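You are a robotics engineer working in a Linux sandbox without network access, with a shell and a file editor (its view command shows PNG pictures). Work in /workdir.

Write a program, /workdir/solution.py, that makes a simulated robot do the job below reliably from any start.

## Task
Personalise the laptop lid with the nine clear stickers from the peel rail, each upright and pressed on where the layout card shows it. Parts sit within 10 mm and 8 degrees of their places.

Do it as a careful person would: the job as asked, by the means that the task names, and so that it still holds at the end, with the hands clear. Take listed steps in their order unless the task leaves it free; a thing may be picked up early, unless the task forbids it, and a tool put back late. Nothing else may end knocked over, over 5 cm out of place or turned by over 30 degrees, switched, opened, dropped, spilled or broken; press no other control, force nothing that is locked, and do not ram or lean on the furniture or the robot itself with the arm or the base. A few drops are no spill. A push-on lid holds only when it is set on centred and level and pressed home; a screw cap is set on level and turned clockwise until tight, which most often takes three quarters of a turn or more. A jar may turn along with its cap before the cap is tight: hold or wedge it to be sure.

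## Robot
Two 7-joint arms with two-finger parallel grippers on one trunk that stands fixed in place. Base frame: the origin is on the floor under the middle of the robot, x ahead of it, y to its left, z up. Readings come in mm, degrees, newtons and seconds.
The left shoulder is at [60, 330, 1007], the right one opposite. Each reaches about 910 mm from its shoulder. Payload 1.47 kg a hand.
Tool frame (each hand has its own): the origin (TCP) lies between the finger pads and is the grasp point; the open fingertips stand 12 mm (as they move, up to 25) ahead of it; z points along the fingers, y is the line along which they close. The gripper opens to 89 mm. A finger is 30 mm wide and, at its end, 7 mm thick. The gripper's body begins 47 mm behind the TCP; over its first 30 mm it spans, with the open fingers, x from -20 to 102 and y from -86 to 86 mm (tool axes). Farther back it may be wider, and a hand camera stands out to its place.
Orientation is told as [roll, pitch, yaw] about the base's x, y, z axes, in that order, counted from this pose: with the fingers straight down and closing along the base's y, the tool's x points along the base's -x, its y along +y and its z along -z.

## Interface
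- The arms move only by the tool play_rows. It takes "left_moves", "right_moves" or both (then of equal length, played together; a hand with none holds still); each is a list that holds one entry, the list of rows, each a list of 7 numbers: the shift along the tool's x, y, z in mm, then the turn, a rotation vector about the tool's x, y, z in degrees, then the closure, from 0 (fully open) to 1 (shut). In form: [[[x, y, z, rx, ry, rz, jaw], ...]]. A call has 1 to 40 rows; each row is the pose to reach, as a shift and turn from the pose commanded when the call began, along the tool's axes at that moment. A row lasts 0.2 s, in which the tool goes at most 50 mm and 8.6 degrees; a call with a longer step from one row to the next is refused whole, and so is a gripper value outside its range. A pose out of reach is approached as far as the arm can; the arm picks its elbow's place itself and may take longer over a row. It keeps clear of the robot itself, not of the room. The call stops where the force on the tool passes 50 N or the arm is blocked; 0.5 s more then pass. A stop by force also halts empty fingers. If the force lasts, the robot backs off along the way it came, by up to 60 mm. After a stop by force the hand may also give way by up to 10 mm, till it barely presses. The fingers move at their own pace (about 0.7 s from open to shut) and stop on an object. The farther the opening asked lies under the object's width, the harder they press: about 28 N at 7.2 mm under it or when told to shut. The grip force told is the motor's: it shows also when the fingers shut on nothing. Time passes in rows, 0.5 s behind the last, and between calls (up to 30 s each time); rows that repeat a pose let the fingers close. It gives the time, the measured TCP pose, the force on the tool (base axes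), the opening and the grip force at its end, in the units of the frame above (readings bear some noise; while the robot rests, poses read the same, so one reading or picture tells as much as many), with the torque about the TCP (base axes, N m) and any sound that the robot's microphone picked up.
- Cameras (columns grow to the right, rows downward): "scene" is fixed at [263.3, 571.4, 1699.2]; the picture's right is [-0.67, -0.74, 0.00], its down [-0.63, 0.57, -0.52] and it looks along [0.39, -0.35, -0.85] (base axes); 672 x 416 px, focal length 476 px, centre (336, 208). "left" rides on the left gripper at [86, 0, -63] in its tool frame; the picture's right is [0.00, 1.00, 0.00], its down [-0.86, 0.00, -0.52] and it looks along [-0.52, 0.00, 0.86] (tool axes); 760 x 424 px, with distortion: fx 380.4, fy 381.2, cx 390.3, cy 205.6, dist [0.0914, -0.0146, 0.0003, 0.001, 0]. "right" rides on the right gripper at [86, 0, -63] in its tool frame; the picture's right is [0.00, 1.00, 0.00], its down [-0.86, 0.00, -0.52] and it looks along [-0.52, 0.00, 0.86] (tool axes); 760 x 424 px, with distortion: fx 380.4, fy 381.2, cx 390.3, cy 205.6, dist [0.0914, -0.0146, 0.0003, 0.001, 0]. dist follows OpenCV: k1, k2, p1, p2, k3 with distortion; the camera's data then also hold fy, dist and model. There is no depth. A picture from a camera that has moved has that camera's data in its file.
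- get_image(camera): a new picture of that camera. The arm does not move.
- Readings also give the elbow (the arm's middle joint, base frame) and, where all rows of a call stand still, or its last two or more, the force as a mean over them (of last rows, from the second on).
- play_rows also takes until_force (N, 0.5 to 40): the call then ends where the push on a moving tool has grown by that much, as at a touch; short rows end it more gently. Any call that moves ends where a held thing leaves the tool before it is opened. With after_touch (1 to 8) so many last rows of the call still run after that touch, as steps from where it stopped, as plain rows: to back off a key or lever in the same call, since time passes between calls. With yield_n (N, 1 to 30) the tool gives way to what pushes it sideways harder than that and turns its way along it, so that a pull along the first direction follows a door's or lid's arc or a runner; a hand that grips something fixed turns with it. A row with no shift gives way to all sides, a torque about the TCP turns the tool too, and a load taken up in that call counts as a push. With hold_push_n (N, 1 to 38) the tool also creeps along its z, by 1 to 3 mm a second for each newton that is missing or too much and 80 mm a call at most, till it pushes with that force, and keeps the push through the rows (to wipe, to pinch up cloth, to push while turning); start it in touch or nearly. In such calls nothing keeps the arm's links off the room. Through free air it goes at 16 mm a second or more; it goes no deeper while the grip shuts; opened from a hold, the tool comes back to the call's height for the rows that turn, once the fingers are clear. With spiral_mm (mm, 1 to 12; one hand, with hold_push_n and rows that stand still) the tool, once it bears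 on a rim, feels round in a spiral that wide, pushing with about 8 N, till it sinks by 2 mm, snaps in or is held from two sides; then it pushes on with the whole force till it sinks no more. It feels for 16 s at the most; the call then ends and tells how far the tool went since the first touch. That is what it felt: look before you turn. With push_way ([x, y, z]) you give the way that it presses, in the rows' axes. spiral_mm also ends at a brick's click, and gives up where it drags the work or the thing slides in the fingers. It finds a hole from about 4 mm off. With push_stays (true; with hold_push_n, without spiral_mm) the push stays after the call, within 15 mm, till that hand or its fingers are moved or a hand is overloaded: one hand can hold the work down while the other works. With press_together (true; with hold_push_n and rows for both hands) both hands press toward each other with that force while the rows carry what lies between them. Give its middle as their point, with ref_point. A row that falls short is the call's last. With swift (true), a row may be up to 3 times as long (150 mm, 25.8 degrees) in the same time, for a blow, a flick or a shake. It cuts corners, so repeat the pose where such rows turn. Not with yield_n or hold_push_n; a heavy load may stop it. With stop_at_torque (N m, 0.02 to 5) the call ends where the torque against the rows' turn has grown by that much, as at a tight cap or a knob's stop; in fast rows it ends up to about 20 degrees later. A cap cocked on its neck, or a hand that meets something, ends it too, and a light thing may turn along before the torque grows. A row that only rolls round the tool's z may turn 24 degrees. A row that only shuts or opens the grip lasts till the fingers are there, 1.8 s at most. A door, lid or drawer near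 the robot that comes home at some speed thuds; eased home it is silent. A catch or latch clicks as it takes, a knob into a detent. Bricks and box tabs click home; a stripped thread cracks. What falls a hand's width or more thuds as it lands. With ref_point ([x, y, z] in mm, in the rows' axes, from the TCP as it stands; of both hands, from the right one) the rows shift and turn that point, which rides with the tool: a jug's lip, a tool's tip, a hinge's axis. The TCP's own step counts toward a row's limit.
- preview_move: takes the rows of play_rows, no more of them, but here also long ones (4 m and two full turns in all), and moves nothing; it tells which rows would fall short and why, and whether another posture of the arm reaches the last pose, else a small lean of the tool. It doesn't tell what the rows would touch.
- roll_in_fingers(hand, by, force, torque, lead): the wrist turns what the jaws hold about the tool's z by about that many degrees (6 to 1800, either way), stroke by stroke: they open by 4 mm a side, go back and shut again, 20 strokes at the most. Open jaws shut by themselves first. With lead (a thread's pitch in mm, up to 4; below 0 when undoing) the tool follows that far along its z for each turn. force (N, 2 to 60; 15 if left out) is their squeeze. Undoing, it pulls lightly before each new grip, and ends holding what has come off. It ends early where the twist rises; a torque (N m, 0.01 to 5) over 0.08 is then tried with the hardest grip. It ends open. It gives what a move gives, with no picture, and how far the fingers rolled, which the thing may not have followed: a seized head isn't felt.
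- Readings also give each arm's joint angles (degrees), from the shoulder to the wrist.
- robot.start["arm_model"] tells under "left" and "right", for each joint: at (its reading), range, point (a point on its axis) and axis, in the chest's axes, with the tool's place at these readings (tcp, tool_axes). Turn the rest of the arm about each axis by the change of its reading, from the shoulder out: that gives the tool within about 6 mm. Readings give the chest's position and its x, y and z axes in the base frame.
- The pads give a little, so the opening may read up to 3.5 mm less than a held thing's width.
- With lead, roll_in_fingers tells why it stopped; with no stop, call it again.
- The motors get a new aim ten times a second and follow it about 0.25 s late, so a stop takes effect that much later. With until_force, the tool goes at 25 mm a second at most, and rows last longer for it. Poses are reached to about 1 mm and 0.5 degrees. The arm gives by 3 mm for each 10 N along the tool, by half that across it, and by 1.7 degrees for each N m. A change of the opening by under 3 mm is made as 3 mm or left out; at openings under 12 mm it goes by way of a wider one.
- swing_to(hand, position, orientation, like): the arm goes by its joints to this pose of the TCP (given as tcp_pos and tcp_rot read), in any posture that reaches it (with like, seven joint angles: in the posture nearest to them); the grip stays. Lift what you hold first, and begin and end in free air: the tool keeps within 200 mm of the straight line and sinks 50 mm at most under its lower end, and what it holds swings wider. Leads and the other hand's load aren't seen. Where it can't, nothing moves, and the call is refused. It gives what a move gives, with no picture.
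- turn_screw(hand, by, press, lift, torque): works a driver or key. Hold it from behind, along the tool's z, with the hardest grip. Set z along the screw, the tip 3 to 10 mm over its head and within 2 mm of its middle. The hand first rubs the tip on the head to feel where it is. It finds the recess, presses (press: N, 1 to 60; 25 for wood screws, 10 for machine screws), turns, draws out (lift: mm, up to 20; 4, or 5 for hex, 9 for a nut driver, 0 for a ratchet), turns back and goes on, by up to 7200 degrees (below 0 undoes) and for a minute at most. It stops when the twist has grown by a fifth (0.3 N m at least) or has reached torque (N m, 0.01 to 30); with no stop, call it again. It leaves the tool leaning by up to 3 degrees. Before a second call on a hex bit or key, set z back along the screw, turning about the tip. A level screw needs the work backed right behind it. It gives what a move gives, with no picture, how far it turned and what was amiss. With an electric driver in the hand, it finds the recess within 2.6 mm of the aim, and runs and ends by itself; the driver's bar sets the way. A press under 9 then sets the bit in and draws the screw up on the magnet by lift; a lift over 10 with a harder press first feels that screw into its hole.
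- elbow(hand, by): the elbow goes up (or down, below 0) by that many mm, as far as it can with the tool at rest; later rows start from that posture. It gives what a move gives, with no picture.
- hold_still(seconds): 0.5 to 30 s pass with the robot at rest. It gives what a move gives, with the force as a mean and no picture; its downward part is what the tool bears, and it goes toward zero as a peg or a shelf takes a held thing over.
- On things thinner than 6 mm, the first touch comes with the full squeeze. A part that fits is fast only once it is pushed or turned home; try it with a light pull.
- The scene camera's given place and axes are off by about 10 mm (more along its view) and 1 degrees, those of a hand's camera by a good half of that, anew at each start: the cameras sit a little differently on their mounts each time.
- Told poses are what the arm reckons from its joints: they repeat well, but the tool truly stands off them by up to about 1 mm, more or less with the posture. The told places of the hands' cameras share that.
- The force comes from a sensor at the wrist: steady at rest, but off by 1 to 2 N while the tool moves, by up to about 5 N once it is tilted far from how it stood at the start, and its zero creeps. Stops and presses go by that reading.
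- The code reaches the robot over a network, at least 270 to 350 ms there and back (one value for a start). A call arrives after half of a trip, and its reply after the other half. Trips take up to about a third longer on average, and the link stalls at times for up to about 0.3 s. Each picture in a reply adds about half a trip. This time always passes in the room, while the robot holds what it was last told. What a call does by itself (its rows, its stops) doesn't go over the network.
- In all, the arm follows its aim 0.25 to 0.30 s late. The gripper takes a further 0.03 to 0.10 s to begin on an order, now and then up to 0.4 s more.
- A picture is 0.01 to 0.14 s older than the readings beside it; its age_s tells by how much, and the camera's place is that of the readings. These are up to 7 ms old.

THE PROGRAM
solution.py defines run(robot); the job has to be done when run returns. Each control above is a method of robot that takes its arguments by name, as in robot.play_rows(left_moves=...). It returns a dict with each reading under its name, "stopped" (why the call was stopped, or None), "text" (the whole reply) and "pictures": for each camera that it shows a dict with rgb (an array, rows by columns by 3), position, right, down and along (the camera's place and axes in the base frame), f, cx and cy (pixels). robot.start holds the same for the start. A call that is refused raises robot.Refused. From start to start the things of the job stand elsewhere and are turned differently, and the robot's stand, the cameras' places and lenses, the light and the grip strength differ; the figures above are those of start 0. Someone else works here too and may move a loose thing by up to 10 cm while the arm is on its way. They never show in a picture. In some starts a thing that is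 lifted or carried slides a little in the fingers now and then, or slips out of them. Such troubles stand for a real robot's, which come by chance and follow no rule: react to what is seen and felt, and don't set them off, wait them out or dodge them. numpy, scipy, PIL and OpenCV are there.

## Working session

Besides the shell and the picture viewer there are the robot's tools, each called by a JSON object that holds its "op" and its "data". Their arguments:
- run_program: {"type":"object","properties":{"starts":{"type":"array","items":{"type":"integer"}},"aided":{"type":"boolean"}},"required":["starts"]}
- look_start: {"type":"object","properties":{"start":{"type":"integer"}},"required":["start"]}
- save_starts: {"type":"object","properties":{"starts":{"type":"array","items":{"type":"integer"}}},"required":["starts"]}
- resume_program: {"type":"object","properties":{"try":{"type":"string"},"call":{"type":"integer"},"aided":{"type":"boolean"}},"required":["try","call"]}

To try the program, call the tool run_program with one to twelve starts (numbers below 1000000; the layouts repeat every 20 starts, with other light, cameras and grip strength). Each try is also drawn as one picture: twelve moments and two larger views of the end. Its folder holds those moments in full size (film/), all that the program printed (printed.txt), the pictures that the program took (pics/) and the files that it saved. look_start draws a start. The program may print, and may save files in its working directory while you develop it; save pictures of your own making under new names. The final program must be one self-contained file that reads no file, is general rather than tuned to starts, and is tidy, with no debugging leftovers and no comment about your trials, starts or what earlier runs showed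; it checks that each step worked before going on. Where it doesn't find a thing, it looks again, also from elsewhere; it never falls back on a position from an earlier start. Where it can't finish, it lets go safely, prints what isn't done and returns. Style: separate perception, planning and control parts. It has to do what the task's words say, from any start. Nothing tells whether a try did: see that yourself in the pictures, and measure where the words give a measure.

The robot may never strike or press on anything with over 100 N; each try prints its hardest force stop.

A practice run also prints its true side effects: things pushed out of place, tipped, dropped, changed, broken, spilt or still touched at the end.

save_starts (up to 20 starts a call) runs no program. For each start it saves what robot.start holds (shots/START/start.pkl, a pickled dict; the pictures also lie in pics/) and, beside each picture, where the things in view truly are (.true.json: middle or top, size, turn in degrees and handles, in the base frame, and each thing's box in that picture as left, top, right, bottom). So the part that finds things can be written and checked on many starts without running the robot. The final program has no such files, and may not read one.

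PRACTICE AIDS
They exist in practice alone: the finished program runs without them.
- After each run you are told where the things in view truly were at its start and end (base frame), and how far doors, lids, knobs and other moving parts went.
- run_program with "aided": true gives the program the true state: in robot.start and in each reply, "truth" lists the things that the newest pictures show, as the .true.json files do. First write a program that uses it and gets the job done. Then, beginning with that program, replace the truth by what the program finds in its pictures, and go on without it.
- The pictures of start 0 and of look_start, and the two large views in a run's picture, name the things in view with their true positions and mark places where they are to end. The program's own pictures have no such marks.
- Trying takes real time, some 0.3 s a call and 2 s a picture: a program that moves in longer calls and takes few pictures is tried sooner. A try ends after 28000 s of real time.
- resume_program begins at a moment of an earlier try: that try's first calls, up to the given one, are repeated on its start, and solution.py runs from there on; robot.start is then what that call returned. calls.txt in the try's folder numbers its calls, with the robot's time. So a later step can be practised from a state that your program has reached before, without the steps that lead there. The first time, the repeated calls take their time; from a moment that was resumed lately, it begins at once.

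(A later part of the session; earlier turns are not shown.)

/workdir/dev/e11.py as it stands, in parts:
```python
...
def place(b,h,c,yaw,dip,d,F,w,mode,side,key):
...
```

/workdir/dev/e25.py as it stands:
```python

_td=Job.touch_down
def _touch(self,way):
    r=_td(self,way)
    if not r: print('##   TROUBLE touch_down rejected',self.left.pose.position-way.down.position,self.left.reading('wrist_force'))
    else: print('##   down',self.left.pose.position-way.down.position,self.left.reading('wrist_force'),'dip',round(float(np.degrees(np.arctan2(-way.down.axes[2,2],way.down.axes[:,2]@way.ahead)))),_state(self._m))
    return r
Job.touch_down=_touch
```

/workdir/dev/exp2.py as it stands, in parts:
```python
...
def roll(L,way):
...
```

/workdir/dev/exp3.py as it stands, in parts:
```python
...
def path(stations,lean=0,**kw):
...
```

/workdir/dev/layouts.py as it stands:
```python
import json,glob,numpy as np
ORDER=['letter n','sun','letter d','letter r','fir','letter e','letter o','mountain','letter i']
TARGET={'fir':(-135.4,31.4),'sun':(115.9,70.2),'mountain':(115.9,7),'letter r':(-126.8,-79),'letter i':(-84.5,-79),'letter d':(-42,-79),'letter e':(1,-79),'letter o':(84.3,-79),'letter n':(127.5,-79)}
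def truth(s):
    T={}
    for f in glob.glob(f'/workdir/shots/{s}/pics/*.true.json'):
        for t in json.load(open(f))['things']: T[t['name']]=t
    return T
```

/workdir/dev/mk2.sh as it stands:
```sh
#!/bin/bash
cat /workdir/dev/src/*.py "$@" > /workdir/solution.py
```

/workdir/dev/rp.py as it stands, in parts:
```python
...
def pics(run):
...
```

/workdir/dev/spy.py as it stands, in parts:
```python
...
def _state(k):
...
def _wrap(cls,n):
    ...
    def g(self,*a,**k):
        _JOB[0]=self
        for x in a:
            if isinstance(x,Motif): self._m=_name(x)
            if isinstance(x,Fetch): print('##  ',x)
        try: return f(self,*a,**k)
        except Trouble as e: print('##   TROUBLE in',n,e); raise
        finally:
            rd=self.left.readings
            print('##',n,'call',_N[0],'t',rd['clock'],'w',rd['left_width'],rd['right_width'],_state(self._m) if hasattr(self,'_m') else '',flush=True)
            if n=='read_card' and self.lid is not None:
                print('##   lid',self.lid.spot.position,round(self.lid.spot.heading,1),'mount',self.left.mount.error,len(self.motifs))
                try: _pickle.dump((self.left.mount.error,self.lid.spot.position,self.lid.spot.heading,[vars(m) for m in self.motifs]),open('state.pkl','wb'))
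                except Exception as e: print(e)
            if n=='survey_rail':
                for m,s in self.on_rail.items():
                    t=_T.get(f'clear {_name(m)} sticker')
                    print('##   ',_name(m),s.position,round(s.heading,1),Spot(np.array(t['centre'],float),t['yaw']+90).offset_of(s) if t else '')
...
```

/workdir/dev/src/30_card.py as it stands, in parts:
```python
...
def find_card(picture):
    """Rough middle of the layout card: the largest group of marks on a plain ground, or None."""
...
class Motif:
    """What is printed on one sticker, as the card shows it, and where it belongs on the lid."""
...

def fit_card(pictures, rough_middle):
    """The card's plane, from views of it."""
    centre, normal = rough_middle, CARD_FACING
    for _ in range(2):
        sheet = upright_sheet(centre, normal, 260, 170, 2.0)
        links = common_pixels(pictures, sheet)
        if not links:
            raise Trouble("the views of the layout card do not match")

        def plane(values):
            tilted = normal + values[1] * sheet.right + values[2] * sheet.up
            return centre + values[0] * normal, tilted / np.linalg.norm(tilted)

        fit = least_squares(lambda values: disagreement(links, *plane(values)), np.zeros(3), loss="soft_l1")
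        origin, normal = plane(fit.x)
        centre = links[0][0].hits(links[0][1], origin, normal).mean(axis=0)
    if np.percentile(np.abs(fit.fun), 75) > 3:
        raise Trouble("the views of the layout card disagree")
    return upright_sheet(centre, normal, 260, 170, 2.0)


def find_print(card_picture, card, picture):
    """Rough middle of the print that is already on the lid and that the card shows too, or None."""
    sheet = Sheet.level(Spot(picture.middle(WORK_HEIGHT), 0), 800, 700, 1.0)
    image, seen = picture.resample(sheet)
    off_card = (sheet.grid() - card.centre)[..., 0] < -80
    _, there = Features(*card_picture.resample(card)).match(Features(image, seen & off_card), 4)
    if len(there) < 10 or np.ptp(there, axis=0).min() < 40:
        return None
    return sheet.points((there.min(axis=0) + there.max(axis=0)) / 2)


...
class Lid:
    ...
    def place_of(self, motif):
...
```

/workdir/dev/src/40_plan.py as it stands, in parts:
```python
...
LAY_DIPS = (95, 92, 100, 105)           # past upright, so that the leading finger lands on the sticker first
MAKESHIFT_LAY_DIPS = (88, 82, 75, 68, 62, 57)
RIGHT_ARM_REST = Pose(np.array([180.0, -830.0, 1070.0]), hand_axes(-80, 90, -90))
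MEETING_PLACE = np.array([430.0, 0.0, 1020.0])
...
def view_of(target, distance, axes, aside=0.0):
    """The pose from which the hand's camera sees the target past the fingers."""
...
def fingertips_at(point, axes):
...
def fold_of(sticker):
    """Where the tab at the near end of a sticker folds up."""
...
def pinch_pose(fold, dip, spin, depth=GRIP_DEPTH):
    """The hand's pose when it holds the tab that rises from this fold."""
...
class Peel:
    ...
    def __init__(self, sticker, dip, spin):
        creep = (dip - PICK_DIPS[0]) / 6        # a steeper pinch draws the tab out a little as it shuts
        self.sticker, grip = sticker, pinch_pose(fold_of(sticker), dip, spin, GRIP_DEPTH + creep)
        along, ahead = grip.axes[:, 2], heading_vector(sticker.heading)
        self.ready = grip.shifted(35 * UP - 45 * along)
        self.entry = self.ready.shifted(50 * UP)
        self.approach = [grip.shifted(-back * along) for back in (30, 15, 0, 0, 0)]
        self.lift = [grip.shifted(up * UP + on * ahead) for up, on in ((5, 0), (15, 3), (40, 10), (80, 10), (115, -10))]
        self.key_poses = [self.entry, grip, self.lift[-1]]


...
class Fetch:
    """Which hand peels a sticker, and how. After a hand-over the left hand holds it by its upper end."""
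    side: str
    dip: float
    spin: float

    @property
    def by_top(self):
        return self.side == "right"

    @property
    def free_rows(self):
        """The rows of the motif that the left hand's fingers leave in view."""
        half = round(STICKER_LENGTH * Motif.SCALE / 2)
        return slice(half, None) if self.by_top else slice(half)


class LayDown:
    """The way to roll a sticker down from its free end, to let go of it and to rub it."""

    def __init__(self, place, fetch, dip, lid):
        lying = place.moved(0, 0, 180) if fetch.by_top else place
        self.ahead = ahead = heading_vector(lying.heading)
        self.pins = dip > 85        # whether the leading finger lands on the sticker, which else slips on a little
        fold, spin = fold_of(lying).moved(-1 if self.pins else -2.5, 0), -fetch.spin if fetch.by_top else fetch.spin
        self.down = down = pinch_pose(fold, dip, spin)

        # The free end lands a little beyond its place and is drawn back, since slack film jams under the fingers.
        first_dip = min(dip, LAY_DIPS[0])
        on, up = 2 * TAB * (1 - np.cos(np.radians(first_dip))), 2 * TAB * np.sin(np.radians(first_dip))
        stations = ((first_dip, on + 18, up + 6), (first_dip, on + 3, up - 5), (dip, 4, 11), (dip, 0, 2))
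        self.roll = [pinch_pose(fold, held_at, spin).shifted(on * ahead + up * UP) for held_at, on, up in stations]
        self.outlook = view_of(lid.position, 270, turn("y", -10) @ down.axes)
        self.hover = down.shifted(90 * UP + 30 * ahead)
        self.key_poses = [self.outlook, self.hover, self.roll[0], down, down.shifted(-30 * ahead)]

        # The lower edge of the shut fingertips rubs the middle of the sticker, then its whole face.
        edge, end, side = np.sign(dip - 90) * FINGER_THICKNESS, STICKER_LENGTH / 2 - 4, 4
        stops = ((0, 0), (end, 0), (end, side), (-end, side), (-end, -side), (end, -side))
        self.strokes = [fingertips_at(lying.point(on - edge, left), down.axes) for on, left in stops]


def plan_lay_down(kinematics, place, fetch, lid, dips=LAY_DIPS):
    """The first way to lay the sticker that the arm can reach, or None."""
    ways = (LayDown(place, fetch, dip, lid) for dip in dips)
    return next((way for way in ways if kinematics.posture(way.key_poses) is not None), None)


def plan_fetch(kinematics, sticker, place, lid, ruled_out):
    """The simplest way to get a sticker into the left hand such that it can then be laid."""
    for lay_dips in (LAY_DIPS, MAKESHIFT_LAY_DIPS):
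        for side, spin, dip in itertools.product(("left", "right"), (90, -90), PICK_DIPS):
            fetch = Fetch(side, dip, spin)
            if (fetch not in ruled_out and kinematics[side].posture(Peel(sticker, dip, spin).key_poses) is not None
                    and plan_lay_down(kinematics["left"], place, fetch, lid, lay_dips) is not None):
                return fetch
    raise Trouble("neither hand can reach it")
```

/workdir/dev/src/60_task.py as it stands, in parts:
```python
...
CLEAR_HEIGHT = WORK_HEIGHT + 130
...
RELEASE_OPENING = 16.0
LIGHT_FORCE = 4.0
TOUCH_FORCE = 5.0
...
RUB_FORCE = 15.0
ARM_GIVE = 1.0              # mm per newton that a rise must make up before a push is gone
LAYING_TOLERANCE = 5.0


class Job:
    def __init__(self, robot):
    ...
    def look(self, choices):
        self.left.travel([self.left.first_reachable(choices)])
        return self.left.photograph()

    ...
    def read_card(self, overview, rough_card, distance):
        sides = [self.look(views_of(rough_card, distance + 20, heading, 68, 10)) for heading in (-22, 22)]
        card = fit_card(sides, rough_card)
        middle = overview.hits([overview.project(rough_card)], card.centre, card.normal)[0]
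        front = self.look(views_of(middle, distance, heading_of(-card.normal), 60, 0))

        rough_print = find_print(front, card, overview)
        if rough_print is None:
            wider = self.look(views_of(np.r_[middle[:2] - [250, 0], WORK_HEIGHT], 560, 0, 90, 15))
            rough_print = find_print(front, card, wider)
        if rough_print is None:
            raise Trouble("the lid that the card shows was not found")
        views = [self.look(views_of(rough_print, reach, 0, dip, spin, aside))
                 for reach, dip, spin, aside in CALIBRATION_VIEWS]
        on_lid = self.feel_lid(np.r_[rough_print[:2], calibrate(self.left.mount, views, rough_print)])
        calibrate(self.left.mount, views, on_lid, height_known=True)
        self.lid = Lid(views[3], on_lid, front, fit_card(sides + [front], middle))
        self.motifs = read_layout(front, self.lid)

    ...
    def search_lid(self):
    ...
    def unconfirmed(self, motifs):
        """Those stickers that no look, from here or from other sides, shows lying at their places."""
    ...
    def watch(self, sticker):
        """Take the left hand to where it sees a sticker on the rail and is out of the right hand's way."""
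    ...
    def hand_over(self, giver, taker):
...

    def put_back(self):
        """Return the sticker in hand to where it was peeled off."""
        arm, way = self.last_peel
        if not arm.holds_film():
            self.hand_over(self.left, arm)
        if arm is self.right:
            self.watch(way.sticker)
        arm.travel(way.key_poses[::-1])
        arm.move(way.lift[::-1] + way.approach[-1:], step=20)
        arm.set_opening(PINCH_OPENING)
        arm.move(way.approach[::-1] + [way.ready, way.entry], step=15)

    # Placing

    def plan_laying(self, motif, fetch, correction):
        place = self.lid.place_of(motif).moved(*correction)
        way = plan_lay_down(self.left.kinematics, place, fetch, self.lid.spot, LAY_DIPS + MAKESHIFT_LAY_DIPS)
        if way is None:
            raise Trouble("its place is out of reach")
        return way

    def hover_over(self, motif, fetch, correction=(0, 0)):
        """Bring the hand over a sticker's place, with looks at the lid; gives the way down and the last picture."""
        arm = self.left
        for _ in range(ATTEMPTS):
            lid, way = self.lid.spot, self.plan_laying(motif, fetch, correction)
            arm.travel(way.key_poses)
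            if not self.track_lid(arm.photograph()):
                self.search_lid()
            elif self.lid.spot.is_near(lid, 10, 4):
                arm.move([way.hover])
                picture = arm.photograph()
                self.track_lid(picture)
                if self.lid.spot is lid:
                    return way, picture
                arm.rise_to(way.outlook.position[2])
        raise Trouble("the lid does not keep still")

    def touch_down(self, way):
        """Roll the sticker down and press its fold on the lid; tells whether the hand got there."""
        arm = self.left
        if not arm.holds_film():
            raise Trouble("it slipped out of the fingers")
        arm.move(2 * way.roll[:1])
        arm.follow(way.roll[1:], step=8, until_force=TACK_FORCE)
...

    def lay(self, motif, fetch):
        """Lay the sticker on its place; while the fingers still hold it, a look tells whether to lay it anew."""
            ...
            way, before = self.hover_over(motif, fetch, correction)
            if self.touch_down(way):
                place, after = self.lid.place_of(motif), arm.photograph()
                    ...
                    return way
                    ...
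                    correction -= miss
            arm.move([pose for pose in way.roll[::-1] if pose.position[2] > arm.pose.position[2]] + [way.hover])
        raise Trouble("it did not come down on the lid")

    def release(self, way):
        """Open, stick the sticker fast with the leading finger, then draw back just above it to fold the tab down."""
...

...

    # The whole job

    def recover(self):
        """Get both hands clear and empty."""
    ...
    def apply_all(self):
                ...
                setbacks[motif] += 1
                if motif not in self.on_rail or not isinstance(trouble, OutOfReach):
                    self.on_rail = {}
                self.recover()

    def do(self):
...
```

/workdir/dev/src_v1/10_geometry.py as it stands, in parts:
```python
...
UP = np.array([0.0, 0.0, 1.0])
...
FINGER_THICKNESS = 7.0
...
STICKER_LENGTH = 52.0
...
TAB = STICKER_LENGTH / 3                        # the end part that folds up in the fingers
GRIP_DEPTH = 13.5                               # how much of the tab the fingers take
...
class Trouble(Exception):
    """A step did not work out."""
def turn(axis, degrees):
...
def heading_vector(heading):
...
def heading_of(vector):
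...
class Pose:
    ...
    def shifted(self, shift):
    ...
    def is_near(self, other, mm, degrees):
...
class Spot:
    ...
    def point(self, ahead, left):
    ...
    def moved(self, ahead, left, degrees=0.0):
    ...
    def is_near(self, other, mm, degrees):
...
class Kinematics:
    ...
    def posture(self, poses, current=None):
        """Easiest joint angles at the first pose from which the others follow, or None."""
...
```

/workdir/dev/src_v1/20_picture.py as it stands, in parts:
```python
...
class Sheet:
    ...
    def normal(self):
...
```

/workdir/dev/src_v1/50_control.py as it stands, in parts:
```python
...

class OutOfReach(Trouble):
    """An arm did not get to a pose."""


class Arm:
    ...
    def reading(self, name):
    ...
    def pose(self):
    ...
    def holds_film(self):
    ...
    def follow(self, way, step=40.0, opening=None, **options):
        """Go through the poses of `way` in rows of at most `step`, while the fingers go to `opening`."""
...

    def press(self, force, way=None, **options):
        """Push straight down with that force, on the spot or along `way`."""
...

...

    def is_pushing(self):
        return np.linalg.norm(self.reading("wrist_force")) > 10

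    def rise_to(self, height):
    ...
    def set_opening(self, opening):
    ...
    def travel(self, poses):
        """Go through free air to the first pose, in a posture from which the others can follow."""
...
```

```bash
cd /workdir/dev; cat ../runs/061_*/printed.txt | grep -v '^$' | cut -c1-200
```

```text
@@ d12 tack 4 off [-0.5, 0.1, 2.0] F [0.1, 1.0, 3.8] | [0.0, 0.2, 0.7] z0.0 | 1(-1) 0(-4) 0(-6) 4(-6) 0(-10) 0(-12) 0(-15) 0
@@ d12 tack 8 off [0.3, 0.3, 1.8] F [-0.2, 0.2, 8.4] | [0.1, 0.4, 0.6] z0.0 | 0(-2) 0(-3) 3(-4) 0(-8) 0(-10) 0(-12) 0(-14) 0
@@ d12 tack 4 off [-0.2, 0.2, 1.3] F [0.3, 0.6, 4.5] | [0.2, 0.3, 0.5] z-0.1 | 0(-2) 1(-4) 0(-7) 2(-7) 0(-10) 0(-12) 0(-14) 0
@@ d12 tack 8 off [-0.4, -0.2, 0.5] F [1.2, -2.4, 8.9] | [0.2, -0.3, 0.0] z1.0 | 3(-1) 0(-4) 0(-6) 0(-8) 0(-10) 0(-12) 0(-14) 0
@@ d12 tack 12 off [-0.7, 0.5, 0.5] F [-1.2, -0.2, 14.0] | [0.0, 0.5, 0.6] z-0.2 | -0(-1) 0(-4) 0(-5) 0(-8) 0(-10) 0(-12) 0(-14) 0
@@ d12 tack 12 off [-0.4, 0.1, -0.6] F [1.9, -0.1, 12.6] | [0.0, 0.4, 0.5] z0.1 | 0(-2) 0(-4) 0(-7) 0(-8) 0(-11) 0(-12) 4(-12) 0
@@ d12 tack 16 off [-1.9, -0.2, -1.3] F [-2.8, 0.4, 19.4] | [0.1, 0.2, 0.7] z-0.3 | 2(0) 0(-4) 3(-4) 0(-8) -0(-10) 4(-10) 0(-14) 1
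@@ d12 tack 16 off [-2.8, -0.1, -2.5] F [-1.5, 0.2, 17.8] | [0.4, -0.2, 0.5] z0.0 | 0(-1) 0(-3) 0(-5) 0(-8) -0(-10) 0(-11) 4(-12) 1
@@ d12 tack 22 off [-2.0, 0.5, -3.3] F [-2.1, 0.7, 24.7] | [-0.1, 0.1, 1.2] z1.1 | 0(-2) 1(-3) 2(-4) 0(-7) 0(-9) 0(-11) 0(-14) 1
@@ d12 tack 22 off [-1.8, -0.3, -3.2] F [-1.2, 0.6, 25.0] | [-0.1, 0.4, 1.5] z0.5 | 0(-1) 0(-4) 0(-6) 2(-7) 0(-10) 4(-10) 1(-13) 1
@@ d13.5 tack 4 off [-0.1, 0.9, 0.6] F [1.1, 0.9, 3.9] | [0.3, 0.3, 0.5] z0.0 | 4(-0) 0(-4) -0(-6) 2(-7) 3(-9) 4(-11) 1(-14) 1
@@ d13.5 tack 8 off [-0.7, -0.5, -0.3] F [-0.7, 1.0, 9.9] | [0.2, 0.3, 0.6] z-0.1 | 0(-2) 0(-4) 1(-6) 0(-8) 0(-10) 0(-12) 1(-14) 1
@@ d13.5 tack 4 off [-0.6, -0.2, -0.9] F [1.7, -0.5, 3.7] | [0.3, 0.3, 0.6] z-0.1 | 0(-2) 0(-4) 1(-6) 1(-8) 0(-10) 0(-12) 1(-14) 1
@@ d13.5 tack 8 off [-2.0, 1.0, -2.3] F [0.6, 0.2, 8.0] | [0.4, 0.2, 1.3] z0.7 | 0(-2) 0(-4) 0(-6) 4(-6) 1(-10) 0(-12) 0(-14) 1
@@ d13.5 tack 12 off [-2.0, 0.7, -2.9] F [0.3, -0.6, 12.4] | [0.7, 0.6, 0.6] z0.7 | 1(-2) 2(-3) 0(-6) 0(-8) 0(-9) 1(-11) 0(-14) 1
@@ d13.5 tack 12 off [-1.5, 0.3, -3.2] F [-0.3, -0.8, 13.2] | [0.2, 0.2, 0.6] z1.4 | 4(0) 0(-4) 2(-5) 2(-7) 0(-11) 2(-11) 0(-14) 1
@@ d13.5 tack 16 off [-1.8, 0.3, -3.2] F [-0.6, -0.4, 17.6] | [0.2, 0.2, 0.9] z1.5 | 3(0) 0(-3) 1(-5) 1(-6) 0(-9) 0(-11) 1(-13) 1
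@@ d13.5 tack 16 off [-0.8, -0.0, -3.1] F [0.4, -0.5, 18.3] | [0.3, 0.0, 0.7] z0.7 | 0(-3) -0(-4) 4(-6) 0(-8) 5(-9) 0(-13) 0(-14) 2
@@ d13.5 tack 22 off [-2.1, 0.2, -3.3] F [-2.6, 0.1, 24.3] | [0.8, 0.2, 0.8] z1.3 | 0(-1) 1(-3) 1(-5) 1(-7) 1(-8) 1(-11) 1(-13) 2
@@ d13.5 tack 22 off [-2.2, 0.4, -3.2] F [-2.6, 0.3, 25.2] | [0.3, 0.0, 1.0] z1.1 | 3(0) 0(-4) 1(-6) 1(-8) 1(-10) 1(-10) 0(-14) 2
@@ d15 tack 4 off [-0.7, -0.1, -0.4] F [1.1, 0.0, 3.1] | [0.7, -0.1, 1.2] z1.5 | 3(0) 0(-4) 1(-6) 1(-8) 0(-10) 0(-11) 0(-13) 2
@@ d15 tack 8 off [-1.2, -0.2, -1.0] F [0.6, -0.3, 8.9] | [0.6, -0.4, 1.0] z1.3 | 0(-2) 1(-4) 1(-5) 1(-7) 5(-8) 0(-12) 1(-14) 2
@@ d15 tack 4 off [-0.2, 0.6, -0.8] F [5.1, 1.2, 1.4] | [0.2, -0.4, 1.2] z1.0 | 4(0) 1(-4) 4(-5) 1(-8) 4(-8) 0(-13) 0(-14) 2
@@ d15 tack 8 off [-0.4, -1.3, -0.8] F [0.3, -1.1, 8.7] | [0.5, -0.4, 1.0] z1.6 | 1(-1) 4(-2) 0(-5) 1(-7) 0(-10) 0(-11) 0(-14) 3
@@ d15 tack 12 off [-0.5, -0.7, -1.8] F [-0.6, -0.2, 12.9] | [0.6, -0.2, 1.3] z1.2 | 0(-2) 0(-4) 0(-6) 4(-6) 0(-11) 0(-12) 1(-15) 3
@@ d15 tack 12 off [-1.4, 0.0, -1.8] F [-1.2, -0.3, 13.1] | [0.5, -0.3, 1.2] z1.2 | 1(-2) 1(-4) 0(-5) 1(-7) 1(-9) 0(-12) 0(-14) 3
@@ d15 tack 16 off [-1.7, -0.2, -2.3] F [-0.5, -0.5, 16.9] | [0.6, -0.5, 1.1] z0.9 | 3(0) 1(-3) 0(-6) 4(-6) 1(-9) 4(-10) 1(-14) 3
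@@ d15 tack 16 off [-1.7, -1.3, -3.1] F [0.9, -1.2, 17.0] | [0.5, -0.5, 1.2] z1.6 | 1(-1) 1(-4) 1(-6) 1(-7) 1(-10) 1(-12) 1(-14) 3
@@ d15 tack 22 off [-1.1, 0.3, -3.2] F [0.6, 0.4, 23.7] | [0.7, -0.2, 1.3] z2.5 | 1(-1) 1(-3) 4(-4) 1(-8) 1(-9) 1(-11) 1(-13) 3
@@ d15 tack 22 off [-2.1, -0.9, -3.4] F [-0.7, -1.2, 25.2] | [0.5, 0.8, 1.2] z2.5 | 1(-1) 1(-3) 1(-5) 1(-8) 1(-10) 1(-10) 1(-13) 3
@@ d12 tack 4 off [-0.0, 0.1, 1.8] F [0.5, -0.3, 4.3] | [0.0, 0.0, 0.4] z0.0 | 1(-2) 1(-4) 2(-5) 2(-8) 1(-10) 1(-12) 1(-14) 0
@@ d12 tack 8 off [-0.3, -0.2, 1.4] F [0.1, 0.2, 8.5] | [-0.2, 0.0, 0.4] z0.0 | 0(-2) 0(-5) -0(-6) -0(-8) -0(-10) 0(-12) 2(-13) 0
@@ d12 tack 4 off [-0.1, -0.5, 1.2] F [0.4, -0.5, 4.4] | [0.0, 0.1, 0.3] z0.0 | 0(-2) 0(-4) 4(-5) 0(-8) 0(-10) 3(-11) -0(-14) 0
@@ d12 tack 8 off [-0.5, 0.3, 0.9] F [-0.6, 0.2, 8.6] | [-0.3, 0.6, 0.8] z0.1 | -0(-2) 3(-2) -0(-6) -0(-8) 3(-8) 0(-12) 0(-14) 0
@@ d12 tack 12 off [-0.8, 0.1, -0.0] F [0.3, 0.2, 13.9] | [-0.2, 0.3, 1.0] z0.0 | 0(-2) 0(-4) 0(-7) -1(-9) 0(-10) -0(-13) -0(-14) 0
@@ d12 tack 12 off [-0.4, 0.4, -1.3] F [0.9, 0.0, 13.5] | [-0.8, 0.6, 0.4] z-0.2 | 0(-3) 0(-4) 0(-6) 0(-8) 0(-11) 0(-13) 0(-14) 0
@@ d12 tack 16 off [-0.6, 0.2, -1.7] F [1.8, -0.1, 16.5] | [-0.1, -0.1, 0.2] z0.1 | 1(-2) 1(-5) 2(-6) 1(-9) 2(-10) 2(-14) 2(-15) 0
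@@ d12 tack 16 off [-1.9, 0.6, -2.2] F [-2.6, 0.8, 18.4] | [-0.3, 0.1, 0.5] z0.0 | 0(-1) 0(-3) -0(-6) -0(-7) -0(-9) -0(-11) 0(-13) 0
@@ d12 tack 22 off [-2.3, 0.6, -2.8] F [-3.4, 1.4, 25.8] | [0.0, 0.6, 1.3] z-0.1 | 1(-1) 0(-4) 0(-6) 4(-6) 1(-9) 1(-12) 1(-14) 0
@@ d12 tack 22 off [-2.1, 0.0, -3.0] F [-2.6, 0.6, 24.4] | [-0.5, 0.3, 1.2] z0.5 | 0(-2) 0(-3) 0(-6) -0(-7) 0(-10) 4(-10) 3(-12) 1
@@ d13.5 tack 4 off [-1.2, -0.2, -0.0] F [-0.6, -0.4, 3.7] | [-0.9, 0.6, 2.4] z-0.2 | 1(-1) 4(-2) 1(-6) 3(-6) 2(-8) 1(-12) 1(-13) 1
@@ d13.5 tack 8 off [-1.0, 0.2, -0.6] F [-0.5, 0.9, 8.0] | [-0.3, 0.4, 0.3] z-0.1 | 1(-2) 1(-4) 1(-6) 1(-8) 0(-11) 2(-11) 0(-15) 1
@@ d13.5 tack 4 off [-0.6, 1.0, -1.3] F [1.1, 0.8, 4.3] | [-0.3, 0.6, 2.4] z-0.1 | 4(-0) 4(-3) 1(-7) 1(-9) 1(-10) 1(-12) 0(-15) 1
@@ d13.5 tack 8 off [-1.7, 0.5, -2.3] F [-1.2, 1.1, 9.1] | [-1.0, 0.9, 2.4] z-0.4 | 1(-2) 1(-4) 2(-6) 0(-8) 2(-10) 3(-12) 1(-15) 1
@@ d13.5 tack 12 off [-0.6, -0.3, -3.2] F [1.6, 0.3, 11.8] | [-0.8, 0.7, 0.9] z0.3 | -0(-3) -1(-5) -0(-6) 0(-8) -0(-11) -0(-12) -0(-15) 1
@@ d13.5 tack 12 off [-2.2, 0.7, -2.9] F [-1.3, 1.3, 14.4] | [-0.6, 1.1, 2.5] z0.4 | 1(-2) 3(-2) 0(-6) 1(-8) 4(-8) 1(-12) 1(-14) 1
@@ d13.5 tack 16 off [-1.6, 0.1, -3.2] F [-0.7, 0.2, 16.4] | [0.1, 0.4, 0.8] z0.5 | -0(-2) 2(-3) 0(-6) -0(-8) -0(-10) -0(-12) -0(-14) 1
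@@ d13.5 tack 16 off [-0.6, -0.3, -3.1] F [0.0, 0.9, 17.3] | [-0.1, 0.3, 0.2] z0.3 | 0(-3) 1(-5) 1(-6) 4(-6) 7(-6) 12(-6) 1
@@ d13.5 tack 22 off [-0.9, -0.3, -2.9] F [-1.0, 0.7, 24.6] | [-1.1, 1.2, 2.2] z0.0 | 0(-3) -0(-4) 2(-5) -0(-8) -0(-10) 0(-12) 4(-12) 1
@@ d13.5 tack 22 off [-1.2, 0.3, -2.7] F [-2.8, 1.6, 23.8] | [-0.4, 0.9, 0.7] z-0.2 | 0(-1) 3(-3) -1(-6) 1(-8) 1(-10) 1(-12) 2(-13) 1
@@ d15 tack 4 off [-1.1, -0.8, -1.2] F [-0.2, 1.1, 3.8] | [-0.3, 0.8, 0.5] z0.1 | 3(-0) -0(-5) -0(-6) 0(-8) 0(-10) 4(-10) -1(-14) 1
@@ d15 tack 8 off [-0.6, -0.0, -1.3] F [1.2, 1.7, 8.8] | [-0.1, 1.1, 0.2] z0.0 | 3(-1) -0(-5) -0(-6) -0(-8) 4(-8) -0(-13) 0(-14) 1
@@ d15 tack 4 off [-1.0, -0.3, -2.0] F [0.0, 1.0, 4.3] | [-0.4, 1.0, 0.3] z0.0 | -0(-3) 0(-4) -0(-7) -0(-9) -0(-11) 1(-12) -0(-15) 1
@@ d15 tack 8 off [-1.7, 0.0, -2.4] F [-1.6, 0.6, 9.2] | [-0.3, 1.1, 2.3] z0.1 | 1(-1) 1(-3) 4(-4) 2(-8) 1(-10) 1(-12) -0(-15) 1
@@ d15 tack 12 off [-1.6, -1.0, -3.1] F [1.2, 0.8, 11.9] | [-0.1, 0.9, 0.9] z0.7 | -0(-2) -0(-4) -0(-5) -0(-8) -0(-10) -0(-12) -0(-14) 2
@@ d15 tack 12 off [-1.7, -0.4, -3.0] F [0.8, 2.1, 12.9] | [-0.2, 0.9, 0.8] z0.5 | -1(-3) -1(-4) 0(-6) -0(-8) -0(-11) -1(-13) -0(-14) 2
@@ d15 tack 16 off [-1.4, -0.6, -3.1] F [-1.9, 0.1, 17.9] | [-0.1, 1.0, 0.8] z0.3 | -1(-2) -0(-4) 1(-5) -1(-8) -0(-10) -0(-12) -1(-15) 2
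@@ d15 tack 16 off [-2.1, -0.8, -2.9] F [-2.8, -0.9, 17.7] | [0.6, 0.9, 2.8] z0.2 | -0(-1) -0(-3) -0(-6) 0(-8) -0(-9) -0(-11) -0(-14) 2
@@ d15 tack 22 off [-1.4, -0.1, -2.8] F [-1.7, 0.9, 24.1] | [-0.7, 0.5, 0.5] z0.0 | 3(-0) 0(-4) -0(-6) -0(-8) -0(-10) 0(-12) 0(-14) 2
@@ d15 tack 22 off [-2.2, -0.3, -3.0] F [-0.5, 0.7, 0.3] | [-1.4, -0.1, 2.5] z0.2 | 3(1) 0(-3) 0(-5) 4(-6) 1(-9) 0(-11) -0(-14) 2
```

```bash
cd /workdir/runs; grep -E 'mountain|call 112' 056_start322/printed.txt | cut -c1-430 | head -12; grep -E 'letter n' 056_start312/printed.txt | cut -c1-200 | head; grep -B3 -A2 'call 316' 055_start310/printed.txt | cut -c1-330; grep -h '## release' 055_*/printed.txt 056_*/printed.txt 048_*/printed.txt| sed -E 's/.*tilt//' | sort | uniq -c
```

```text
##    mountain [ 561.7 -352.3  810. ] -4.9 [1.6 0.9 0.1]
##   see peel mountain 0.99 [-0.7 -0.8  0. ]
## peel call 85 t 201.6 w 88.8 0.3 [mountain: off [-103.  -472.1   -5. ] tilt 32 z [906.0, 933.0]]
## hand_over call 94 t 228.6 w 0.3 38.0 [mountain: off [-222.  -118.1  177. ] tilt 90 z [1000.0, 1042.0]]
##   down [ 0.9 -0.  -0.3] [-7.1, 3.3, 12.0] dip 95 [mountain: off [-8.   0.9  0. ] tilt 0 z [777.0, 795.0]]
##   see lay mountain 0.87 [ 1.  -2.5  0. ]
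## lay call 103 t 244.9 w 0.3 38.0 [mountain: off [-8.   0.9  0. ] tilt 0 z [778.0, 795.0]]
## release call 108 t 256.7 w 0.0 38.0 [mountain: off [1.  0.9 0. ] tilt 11 z [777.0, 784.0]]
##   STOP call 112 play_rows stopped in row 13 (left hand): the force on the tool passed its limit at 50 N (the readings are from after the stop); the commanded pose is now the measured one ['hold_push_n', 'push_way'] clock: 266.1 left_tcp_pos: [656.7, 117.4, 802.7] left_tcp_rot: [-4.3, 0.0, 89.9] left_wrist_force: [-0.3, 0.5, 0.8] left_wrist_torque: [-0.04, 0.0, 0.0] left_width: 0.0 left_gripper_force: 22.4 left_j
## rub_down call 117 t 281.8 w 0.0 38.0 [mountain: off [2.  0.9 0. ] tilt 0 z [777.0, 778.0]]
##   see lies_in_place mountain 0.99 [2.3 0.1 0. ]
##   see lies_in_place mountain 0.66 [6.7 0.1 9. ]
##    letter n [619.7  53.7 810.1] -11.6 [-0.3 -0.4  0.4]
##   see peel letter n 0.99 [0.3 0.3 0. ]
## peel call 138 t 320.3 w 0.3 38.1 [letter n: off [  43.  -100.5  -12. ] tilt 31 z [907.0, 934.0]]
##   down [ 0.3 -0.2 -0.6] [-3.3, 1.4, 11.1] dip 95 [letter n: off [9.  0.5 0. ] tilt 0 z [777.0, 795.0]]
##   see lay letter n 0.84 [ 0.8 -1.4  6. ]
## lay call 146 t 335.8 w 0.3 38.1 [letter n: off [9.  0.5 0. ] tilt 0 z [777.0, 795.0]]
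## release call 151 t 348.2 w 0.0 38.1 [letter n: off [4.  0.5 0. ] tilt 0 z [777.0, 778.0]]
## rub_down call 157 t 363.9 w 0.0 38.1 [letter n: off [10.   0.5  0. ] tilt 0 z [777.0, 778.0]]
##   see lies_in_place letter n 0.93 [ 9.8 -0.3  0. ]
##   see lies_in_place letter n 0.65 [ 7.6 -0.3  0. ]
##   see lay letter d 0.89 [-1.  -0.6  3. ]
## lay call 308 t 680.9 w 0.4 38.1 [letter d: off [7. 1. 0.] tilt 0 z [777.0, 795.0]]
## release call 313 t 693.4 w 0.0 38.1 [letter d: off [5. 1. 0.] tilt 0 z [777.0, 778.0]]
##   STOP call 316 play_rows stopped in row 3 (left hand): the force on the tool passed its limit at 50 N (the readings are from after the stop); the commanded pose is now the measured one ['hold_push_n', 'push_way'] clock: 698.9 left_tcp_pos: [615.3, 326.7, 802.3] left_tcp_rot: [5.2, 0.0, 90.0] left_wrist_force: [-1.3, -0.2, 1.
## rub_down call 319 t 708.0 w 0.0 38.1 [letter d: off [6. 1. 0.] tilt 0 z [777.0, 778.0]]
##   see lies_in_place letter d 0.97 [6.2 0.2 0. ]
    174  0 z [777.0, 778.0]]
      1  0 z [778.0, 778.0]]
      2  1 z [777.0, 778.0]]
      1  11 z [777.0, 784.0]]
      1  32 z [740.0, 774.0]]
      1  6 z [777.0, 781.0]]
      1  7 z [777.0, 782.0]]
```

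```bash
cd /workdir/dev; grep -v '^$' ../runs/056_start319/printed.txt | cut -c1-150 | head -30; cat > t20.py <<'E'
from rp import *
import ev,sys
src=open('/workdir/dev/src/30_card.py').read()
i=src.index('def fit_card'); j=src.index('def find_print')
exec(src[i:j].replace("    if np.percentile","    print('   res',np.percentile(np.abs(fit.fun),[50,75,90]).round(1),len(fit.fun)//3,centre.round(),normal.round(2))\n    if np.percentile"))
for run in sys.argv[1:]:
    P,_,_=pics(run); P[0].mount.error=np.zeros(6); print(run,len(P))
    k=0
    while k+2<min(len(P),26):
        rc=find_card(P[k]); print(' ',k,None if rc is None else rc.round())
        if rc is None: k+=1; continue
        try: fit_card(P[k+1:k+3],rc); break
        except Trouble as e: print('  ',e); k+=3
E
./mk2.sh; head -12 ev.py; python3 t20.py 056_start319 055_start319 056_start312 056_start317 056_start321 056_start322 056_start323 056_start326 056_start329
```

```text
##   TROUBLE in read_card the views of the layout card disagree
## read_card call 7 t 21.2 w 88.9 88.9 
##   TROUBLE in read_card the views of the layout card disagree
## read_card call 13 t 40.1 w 88.9 88.9 
##   TROUBLE in read_card the views of the layout card disagree
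## read_card call 19 t 58.5 w 88.9 88.9 
##   TROUBLE in read_card the views of the layout card disagree
## read_card call 27 t 80.2 w 88.9 88.9 
##   TROUBLE in read_card the views of the layout card disagree
## read_card call 33 t 98.6 w 88.9 88.9 
##   TROUBLE in read_card the views of the layout card disagree
## read_card call 39 t 116.7 w 88.9 88.9 
Cannot go on: the views of the layout card disagree.
Not done: no sticker was put on.
## END [fir: off [-150.4 -581.4   -9. ] tilt 0 z [810.0, 810.0]]
## END [sun: off [-166.2 -182.1   -9. ] tilt 0 z [810.0, 810.0]]
## END [mountain: off [-149.  -478.1   -9. ] tilt 0 z [810.0, 810.0]]
## END [letter r: off [ -32.  -522.8   -9. ] tilt 0 z [810.0, 810.0]]
## END [letter i: off [ -71.  -727.5   -9. ] tilt 0 z [810.0, 810.0]]
## END [letter d: off [ -24. -389.   -9.] tilt 0 z [810.0, 810.0]]
## END [letter e: off [ -47. -494.   -9.] tilt 0 z [810.0, 810.0]]
## END [letter o: off [ -55.  -460.7   -9. ] tilt 0 z [810.0, 810.0]]
## END [letter n: off [  -9.  -120.5   -9. ] tilt 0 z [810.0, 810.0]]
import glob,pickle,time,sys
for f in sorted(glob.glob('/workdir/dev/src/*.py')): exec(compile(open(f).read(),f,'exec'))
from show import grid
np.set_printoptions(precision=2,suppress=True,linewidth=180)
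def load(run):
    out,T=pickle.load(open(run+'/data.pkl','rb')); m=Mount()
    return {k:Picture(v,m) for k,v in out.items()},T,m
RUNS=sorted(glob.glob('/workdir/runs/016*'))
056_start319 20
  0 [978. 545. 815.]
   res [1.9 3.  3.6] 50 [925. 458. 829.] [-0.87  0.04  0.5 ]
   the views of the layout card disagree
  3 [900. 415. 815.]
   res [2.5 4.  4.6] 50 [919. 437. 810.] [-0.87  0.05  0.5 ]
   the views of the layout card disagree
  6 [886. 417. 815.]
   res [2.5 4.1 4.6] 50 [918. 442. 808.] [-0.87  0.05  0.5 ]
   the views of the layout card disagree
  9 None
  10 [892. 420. 815.]
   res [2.4 3.9 4.5] 50 [922. 441. 814.] [-0.86  0.05  0.5 ]
   the views of the layout card disagree
  13 [899. 415. 815.]
   res [2.8 4.4 5.1] 50 [919. 436. 808.] [-0.86  0.05  0.5 ]
   the views of the layout card disagree
  16 [885. 417. 815.]
   res [2.4 4.  4.5] 50 [921. 441. 812.] [-0.87  0.04  0.5 ]
   the views of the layout card disagree
055_start319 73
  0 [978. 547. 815.]
   res [1.6 2.6 3.2] 50 [931. 462. 839.] [-0.87  0.03  0.5 ]
056_start312 62
  0 [848. 385. 815.]
   res [0.4 0.5 0.8] 50 [873. 394. 823.] [-0.87  0.    0.49]
056_start317 62
  0 [857. 430. 815.]
   res [1.3 2.  2.3] 50 [871. 447. 829.] [-0.86  0.02  0.5 ]
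056_start321 63
  0 [909. 381. 815.]
   res [0.6 0.9 1.1] 50 [922. 396. 828.] [-0.87  0.03  0.5 ]
056_start322 63
  0 [849. 336. 815.]
   res [0.1 0.2 0.3] 50 [873. 353. 830.] [-0.87  0.    0.5 ]
056_start323 63
  0 [917. 446. 815.]
   res [0.2 0.3 0.4] 50 [920. 455. 830.] [-0.86 -0.01  0.5 ]
056_start326 62
  0 [897. 393. 815.]
   res [1.2 1.8 2.2] 50 [921. 402. 821.] [-0.87 -0.03  0.5 ]
056_start329 272
  0 [853. 388. 815.]
   res [0.4 0.6 0.7] 50 [865. 401. 817.] [-0.86 -0.01  0.5 ]
```

```bash
cd /workdir/dev; rm -rf src_v2; cp -r src src_v2; cat ed.py; python3 - <<'E'
import re
def sub(f,a,b):
    s=open(f).read(); assert s.count(a)==1,(f,a,s.count(a)); open(f,'w').write(s.replace(a,b))
def span(f,a,b,new):
    s=open(f).read(); i=s.index(a); j=s.index(b,i) if b else len(s); open(f,'w').write(s[:i]+new+s[j:])
f='src/30_card.py'
sub(f,'''def fit_card(pictures, rough_middle):
    """The card's plane, from views of it."""''','''def fit_card(pictures, rough_middle, tolerance):
    """The card's plane, from views of it that agree within `tolerance`."""''')
sub(f,"75) > 3:","75) > tolerance:")

f='src/40_plan.py'
span(f,'''    @property
    def free_rows''','def plan_fetch','''    @property
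    def free_rows(self):
        """The rows of the motif that the left hand's fingers leave in view."""
        half = round(STICKER_LENGTH * Motif.SCALE / 2)
        return slice(half, None) if self.by_top else slice(half)

    def laying(self, place):
        """The place, headed away from the end that the left hand holds, and that hand's spin."""
        return (place.moved(0, 0, 180), -self.spin) if self.by_top else (place, self.spin)


class LayDown:
    """The way to roll a sticker down from its free end, to let go of it and to rub it."""

    def __init__(self, lying, spin, dip, watched):
        self.ahead = ahead = heading_vector(lying.heading)
        self.pins = dip > 85                    # whether the leading finger lands on the sticker as it opens
        fold = fold_of(lying).moved(-2, 0)      # a sticker may spring on a little when it is let go, but not back
        self.down = down = pinch_pose(fold, dip, spin)

        # The free end lands a little beyond its place and is drawn back, since slack film jams under the fingers.
        # Once it lies flat the glue takes, and the fold comes down in small steps on an arc that leaves it lying.
        first_dip = min(dip, LAY_DIPS[0])
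        on, up = 2 * TAB * (1 - np.cos(np.radians(first_dip))), 2 * TAB * np.sin(np.radians(first_dip))
        stations = [(first_dip, on + 18, up + 6), (first_dip, on + 3, up - 5), (dip, 12, 20), (dip, 7, 16)]
        stations += [(dip, TAB * (1 - np.cos(slope)), TAB * np.sin(slope)) for slope in np.radians(range(48, 0, -8))]
        self.roll = [pinch_pose(fold, held_at, spin).shifted(on * ahead + up * UP) for held_at, on, up in stations]
        self.outlook = view_of(watched, 270, turn("y", -10) @ down.axes)
        self.hover = down.shifted(90 * UP + 30 * ahead)
        self.key_poses = [self.outlook, self.hover, self.roll[0], down, down.shifted(-30 * ahead)]

        # The lower edge of the shut fingertips dabs the tab and rubs two lanes. It trails, so that it cannot plough.
        lower = 1 if dip > 90 else -1
        edge = lower * FINGER_THICKNESS * (np.sin(np.radians(dip)) * ahead + np.cos(np.radians(dip)) * UP)
        tab, end = TAB - STICKER_LENGTH * 2 / 3, lower * (STICKER_LENGTH / 2 - 4)
        self.rubs = [[fingertips_at(lying.point(on, left) - edge, down.axes) for on in ends]
                     for ends, left in (((tab, tab), 0), ((end, -end), 4), ((end, -end), -4))]


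def plan_lay_down(kinematics, lying, spin, watched, dips):
    """The first way to lay a sticker that the arm can reach, with a look at `watched` before; or None."""
    ways = (LayDown(lying, spin, dip, watched) for dip in dips)
    return next((way for way in ways if kinematics.posture(way.key_poses) is not None), None)


''')
sub(f,"tab, end = TAB - STICKER_LENGTH * 2 / 3, lower","tab, end = 1 - TAB, lower")
sub(f,'''plan_lay_down(kinematics["left"], place, fetch, lid, lay_dips) is not None):''','''plan_lay_down(kinematics["left"], *fetch.laying(place), lid.position, lay_dips) is not None):''')
sub(f,"self.sticker, grip = sticker, pinch_pose(fold_of(sticker), dip, spin, GRIP_DEPTH + creep)\n","self.sticker, self.spin = sticker, spin\n        grip = pinch_pose(fold_of(sticker), dip, spin, GRIP_DEPTH + creep)\n")

f='src/50_control.py'
sub(f,'''class OutOfReach(Trouble):''','''ARM_GIVE = 1.0              # mm per newton that a rise must make up before a push is gone
OUTWARD_GIVE = 0.35         # how far the hand strays away from the shoulder for each mm that the arm gives upward


class OutOfReach(Trouble):''')
span(f,'    def press(self','    def is_pushing','''    @property
    def push_way(self):
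        """The way to aim a push such that the hand bears straight down."""
        way = -UP - OUTWARD_GIVE * heading_vector(heading_of(self.pose.position - self.kinematics.shoulder))
        return way / np.linalg.norm(way)

    def press(self, force, way=None, **options):
        """Bear down with that force, on the spot or along `way`."""
        self.follow(way or [self.pose] * 7, hold_push_n=force, push_way=(self.pose.axes.T @ self.push_way).tolist(),
                    **options)

    def stroke(self, force, goal):
        """Bear down with that force and go level to over `goal`; what a stop cuts short is made up."""
        for _ in range(3):
            end = goal.shifted((self.pose.position[2] - goal.position[2]) * UP)
            self.press(force, [self.pose] * 5 + [end] * 2, step=5)
            if np.linalg.norm((self.pose.position - goal.position)[:2]) < 4:
                return

    def let_up(self, force, clearance=0.0):
        """Take back a push of that force, and rise by about `clearance` more."""
        self.follow([self.pose.shifted(clearance * UP - ARM_GIVE * force * self.push_way)] * 2, step=8)

    def move(self, way, step=40.0):
        """Follow `way` through free air and make sure that the hand has come to its end."""
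        self.follow(way, step)
        for _ in range(2):
            may_go_on = self.pose.is_near(way[-1], 25, 8) or "left the tool" in (self.readings["stopped"] or "")
            if may_go_on and not self.pose.is_near(way[-1], 1.5, 1) and not self.is_pushing():
                self.follow([way[-1]] * 2)
        if not self.pose.is_near(way[-1], 4, 2):
            raise OutOfReach(f"the {self.side} hand did not reach its pose")

    def glide(self, goal, step):
        """Go to a pose close over a surface, on past a stop at which glue lets go of a finger."""
        for _ in range(3):
            self.follow([goal], step)
            if "left the tool" not in (self.readings["stopped"] or ""):
                return

''')

f='src/60_task.py'
sub(f,"ARM_GIVE = 1.0              # mm per newton that a rise must make up before a push is gone\n","")
sub(f,"card = fit_card(sides, rough_card)","card = fit_card(sides, rough_card, tolerance=12)")
sub(f,"fit_card(sides + [front], middle))","fit_card(sides + [front], middle, tolerance=3))")
span(f,'    def put_back','    def hover_over','''    def put_back(self):
        """Lay the sticker in hand on the rail again, where it was peeled off."""
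        arm, peel = self.last_peel
        way = plan_lay_down(arm.kinematics, peel.sticker, peel.spin, peel.sticker.position, PUT_BACK_DIPS)
        if way is None:
            raise Trouble("the sticker in hand cannot be put back on the rail")
        if not arm.holds_film():
            self.hand_over(self.left, arm)
        if arm is self.right:
            self.watch(peel.sticker)
        arm.travel(way.key_poses)
        arm.move([way.hover])
        self.touch_down(arm, way)
        self.release(arm, way)
        arm.move([way.hover])

    # Placing

    def plan_laying(self, motif, fetch, correction):
        lying, spin = fetch.laying(self.lid.place_of(motif).moved(*correction))
        way = plan_lay_down(self.left.kinematics, lying, spin, self.lid.spot.position, LAY_DIPS + MAKESHIFT_LAY_DIPS)
        if way is None:
            raise Trouble("its place is out of reach")
        return way

''')
sub(f,'''    def touch_down(self, way):
        """Roll the sticker down and press its fold on the lid; tells whether the hand got there."""
        arm = self.left
''','''    @staticmethod
    def touch_down(arm, way):
        """Roll the sticker down and press its fold on; tells whether the hand got there."""
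''')
sub(f,"if self.touch_down(way):","if self.touch_down(arm, way):")
sub(f,'''            arm.move([pose for pose in way.roll[::-1]''','''            arm.let_up(np.linalg.norm(arm.reading("wrist_force")))
            arm.move([pose for pose in way.roll[::-1]''')
span(f,'    def release','    # The whole job','''    @staticmethod
    def release(arm, way):
        """Open, stick the sticker fast with the leading finger, then draw back just above it to fold the tab down."""
        force = LIGHT_FORCE
        arm.press(force, [arm.pose] * 5, opening=RELEASE_OPENING)
        if way.pins:
            arm.press(force := RUB_FORCE)
        past_tab = arm.pose.shifted(3 * UP - 30 * way.ahead)
        arm.let_up(force)
        arm.glide(past_tab, step=3)
        arm.glide(past_tab.shifted(24 * UP - 5 * way.ahead), step=8)
        arm.set_opening(0)
        if arm.holds_film():
            raise Trouble("it stuck to the fingers")

    def rub_down(self, way):
        """Dab and rub the sticker flat; tells whether the fingertips met the lid for that."""
        arm = self.left
        for start, end in way.rubs:
            arm.move([start.shifted(14 * UP), start.shifted(4 * UP)], step=15)
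            arm.press(TOUCH_FORCE)
            if not arm.pose.is_near(start, 8, 3):
                return False
            arm.stroke(RUB_FORCE, end)
            arm.let_up(RUB_FORCE, clearance=10)
        return True

    def press_on(self, motif, fetch, way):
        """Rub the sticker, and once more if a look then shows it or the lid to be elsewhere."""
        for last_time in (False, True):
            lid, rubbed = self.lid.spot, self.rub_down(way)
            self.left.rise_to(way.roll[0].position[2])
            self.left.move([way.hover])
            if last_time or (rubbed and not self.unconfirmed([motif]) and self.lid.spot.is_near(lid, 4, 2)):
                return
            way = self.hover_over(motif, fetch)[0]

    def apply(self, motif, leeway):
        fetch = self.fetch(motif, leeway)
        way = self.lay(motif, fetch)
        self.release(self.left, way)
        self.laid.add(motif)
        self.press_on(motif, fetch, way)
        self.left.rise_to(CLEAR_HEIGHT + 30)

''')
sub(f,'''                if motif not in self.on_rail or not isinstance(trouble, OutOfReach):
                    self.on_rail = {}
                self.recover()
''','''                was_peeled = motif not in self.on_rail
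                if was_peeled or not isinstance(trouble, OutOfReach):
                    self.on_rail = {}
                self.recover()
                if was_peeled:
                    self.search_lid()
''')
sub('src/40_plan.py',"RIGHT_ARM_REST =","PUT_BACK_DIPS = (68, 75, 62, 82, 57, 50)\nRIGHT_ARM_REST =")

# dev helpers
s=open('e25.py').read().replace("def _touch(self,way):\n    r=_td(self,way)","def _touch(self,arm,way):\n    r=_td(arm,way)").replace("self.left.","arm.").replace("_state(self._m)","_state(getattr(self,'_m','x'))"); open('e25.py','w').write(s)
s=open('spy.py').read().replace("        try: return f(self,*a,**k)","        try: return f(*a,**k) if n=='release' else f(self,*a,**k)"); open('spy.py','w').write(s)
E
cat t9.py | head -30; ./mk2.sh spy.py e25.py; python3 -c "
import sys; sys.path.insert(0,'/workdir'); import solution"; awk 'length>120{print FILENAME": "FNR}' src/*.py
```

```text
def edit(p,*pairs):
    p='/workdir/dev/src/'+p; s=open(p).read()
    for a,b in pairs:
        assert s.count(a)==1,(p,a,s.count(a))
        s=s.replace(a,b)
    open(p,'w').write(s)
def between(p,a,b=None):
    s=open('/workdir/dev/src/'+p).read(); i=s.index(a); return s[i:s.index(b,i)] if b else s[i:]
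from ev import *
from layouts import *
st=pickle.load(open('/workdir/shots/0/start.pkl','rb')); K={s:Kinematics(st,s) for s in('left','right')}
print([K[s].posture(meeting_poses(s)) for s in K])
for s in range(20):
    T=truth(s); t=time.time()
    rail=Spot(np.array(T['sticker peel rail']['centre'])*[1,1,0]+810*UP,T['sticker peel rail']['yaw']+90)
    lap=Spot(np.array(T['laptop']['centre'])*[1,1,0]+777.5*UP,T['laptop']['yaw']-90); lid=lap.moved(20.5,22); o=[]
    for i,k in enumerate(ORDER):
        place=lap.moved(TARGET[k][1],-TARGET[k][0])
        try:
            f=plan_fetch(K,rail.moved(-38,200-50*i),place,lid,()); w=plan_lay_down(K['left'],place,f,lid,LAY_DIPS+MAKESHIFT_LAY_DIPS)
            o.append(f"{f.side[0]}{f.dip}{'+' if f.spin>0 else '-'}{np.degrees(np.arctan2(-w.hover.axes[2,2],w.hover.axes[:,2]@w.ahead)):.0f}")
        except Trouble as e: o.append('NONE')
    print(s,lap.position[:2],rail.position[:2],' '.join(o),round(time.time()-t),flush=True)
```

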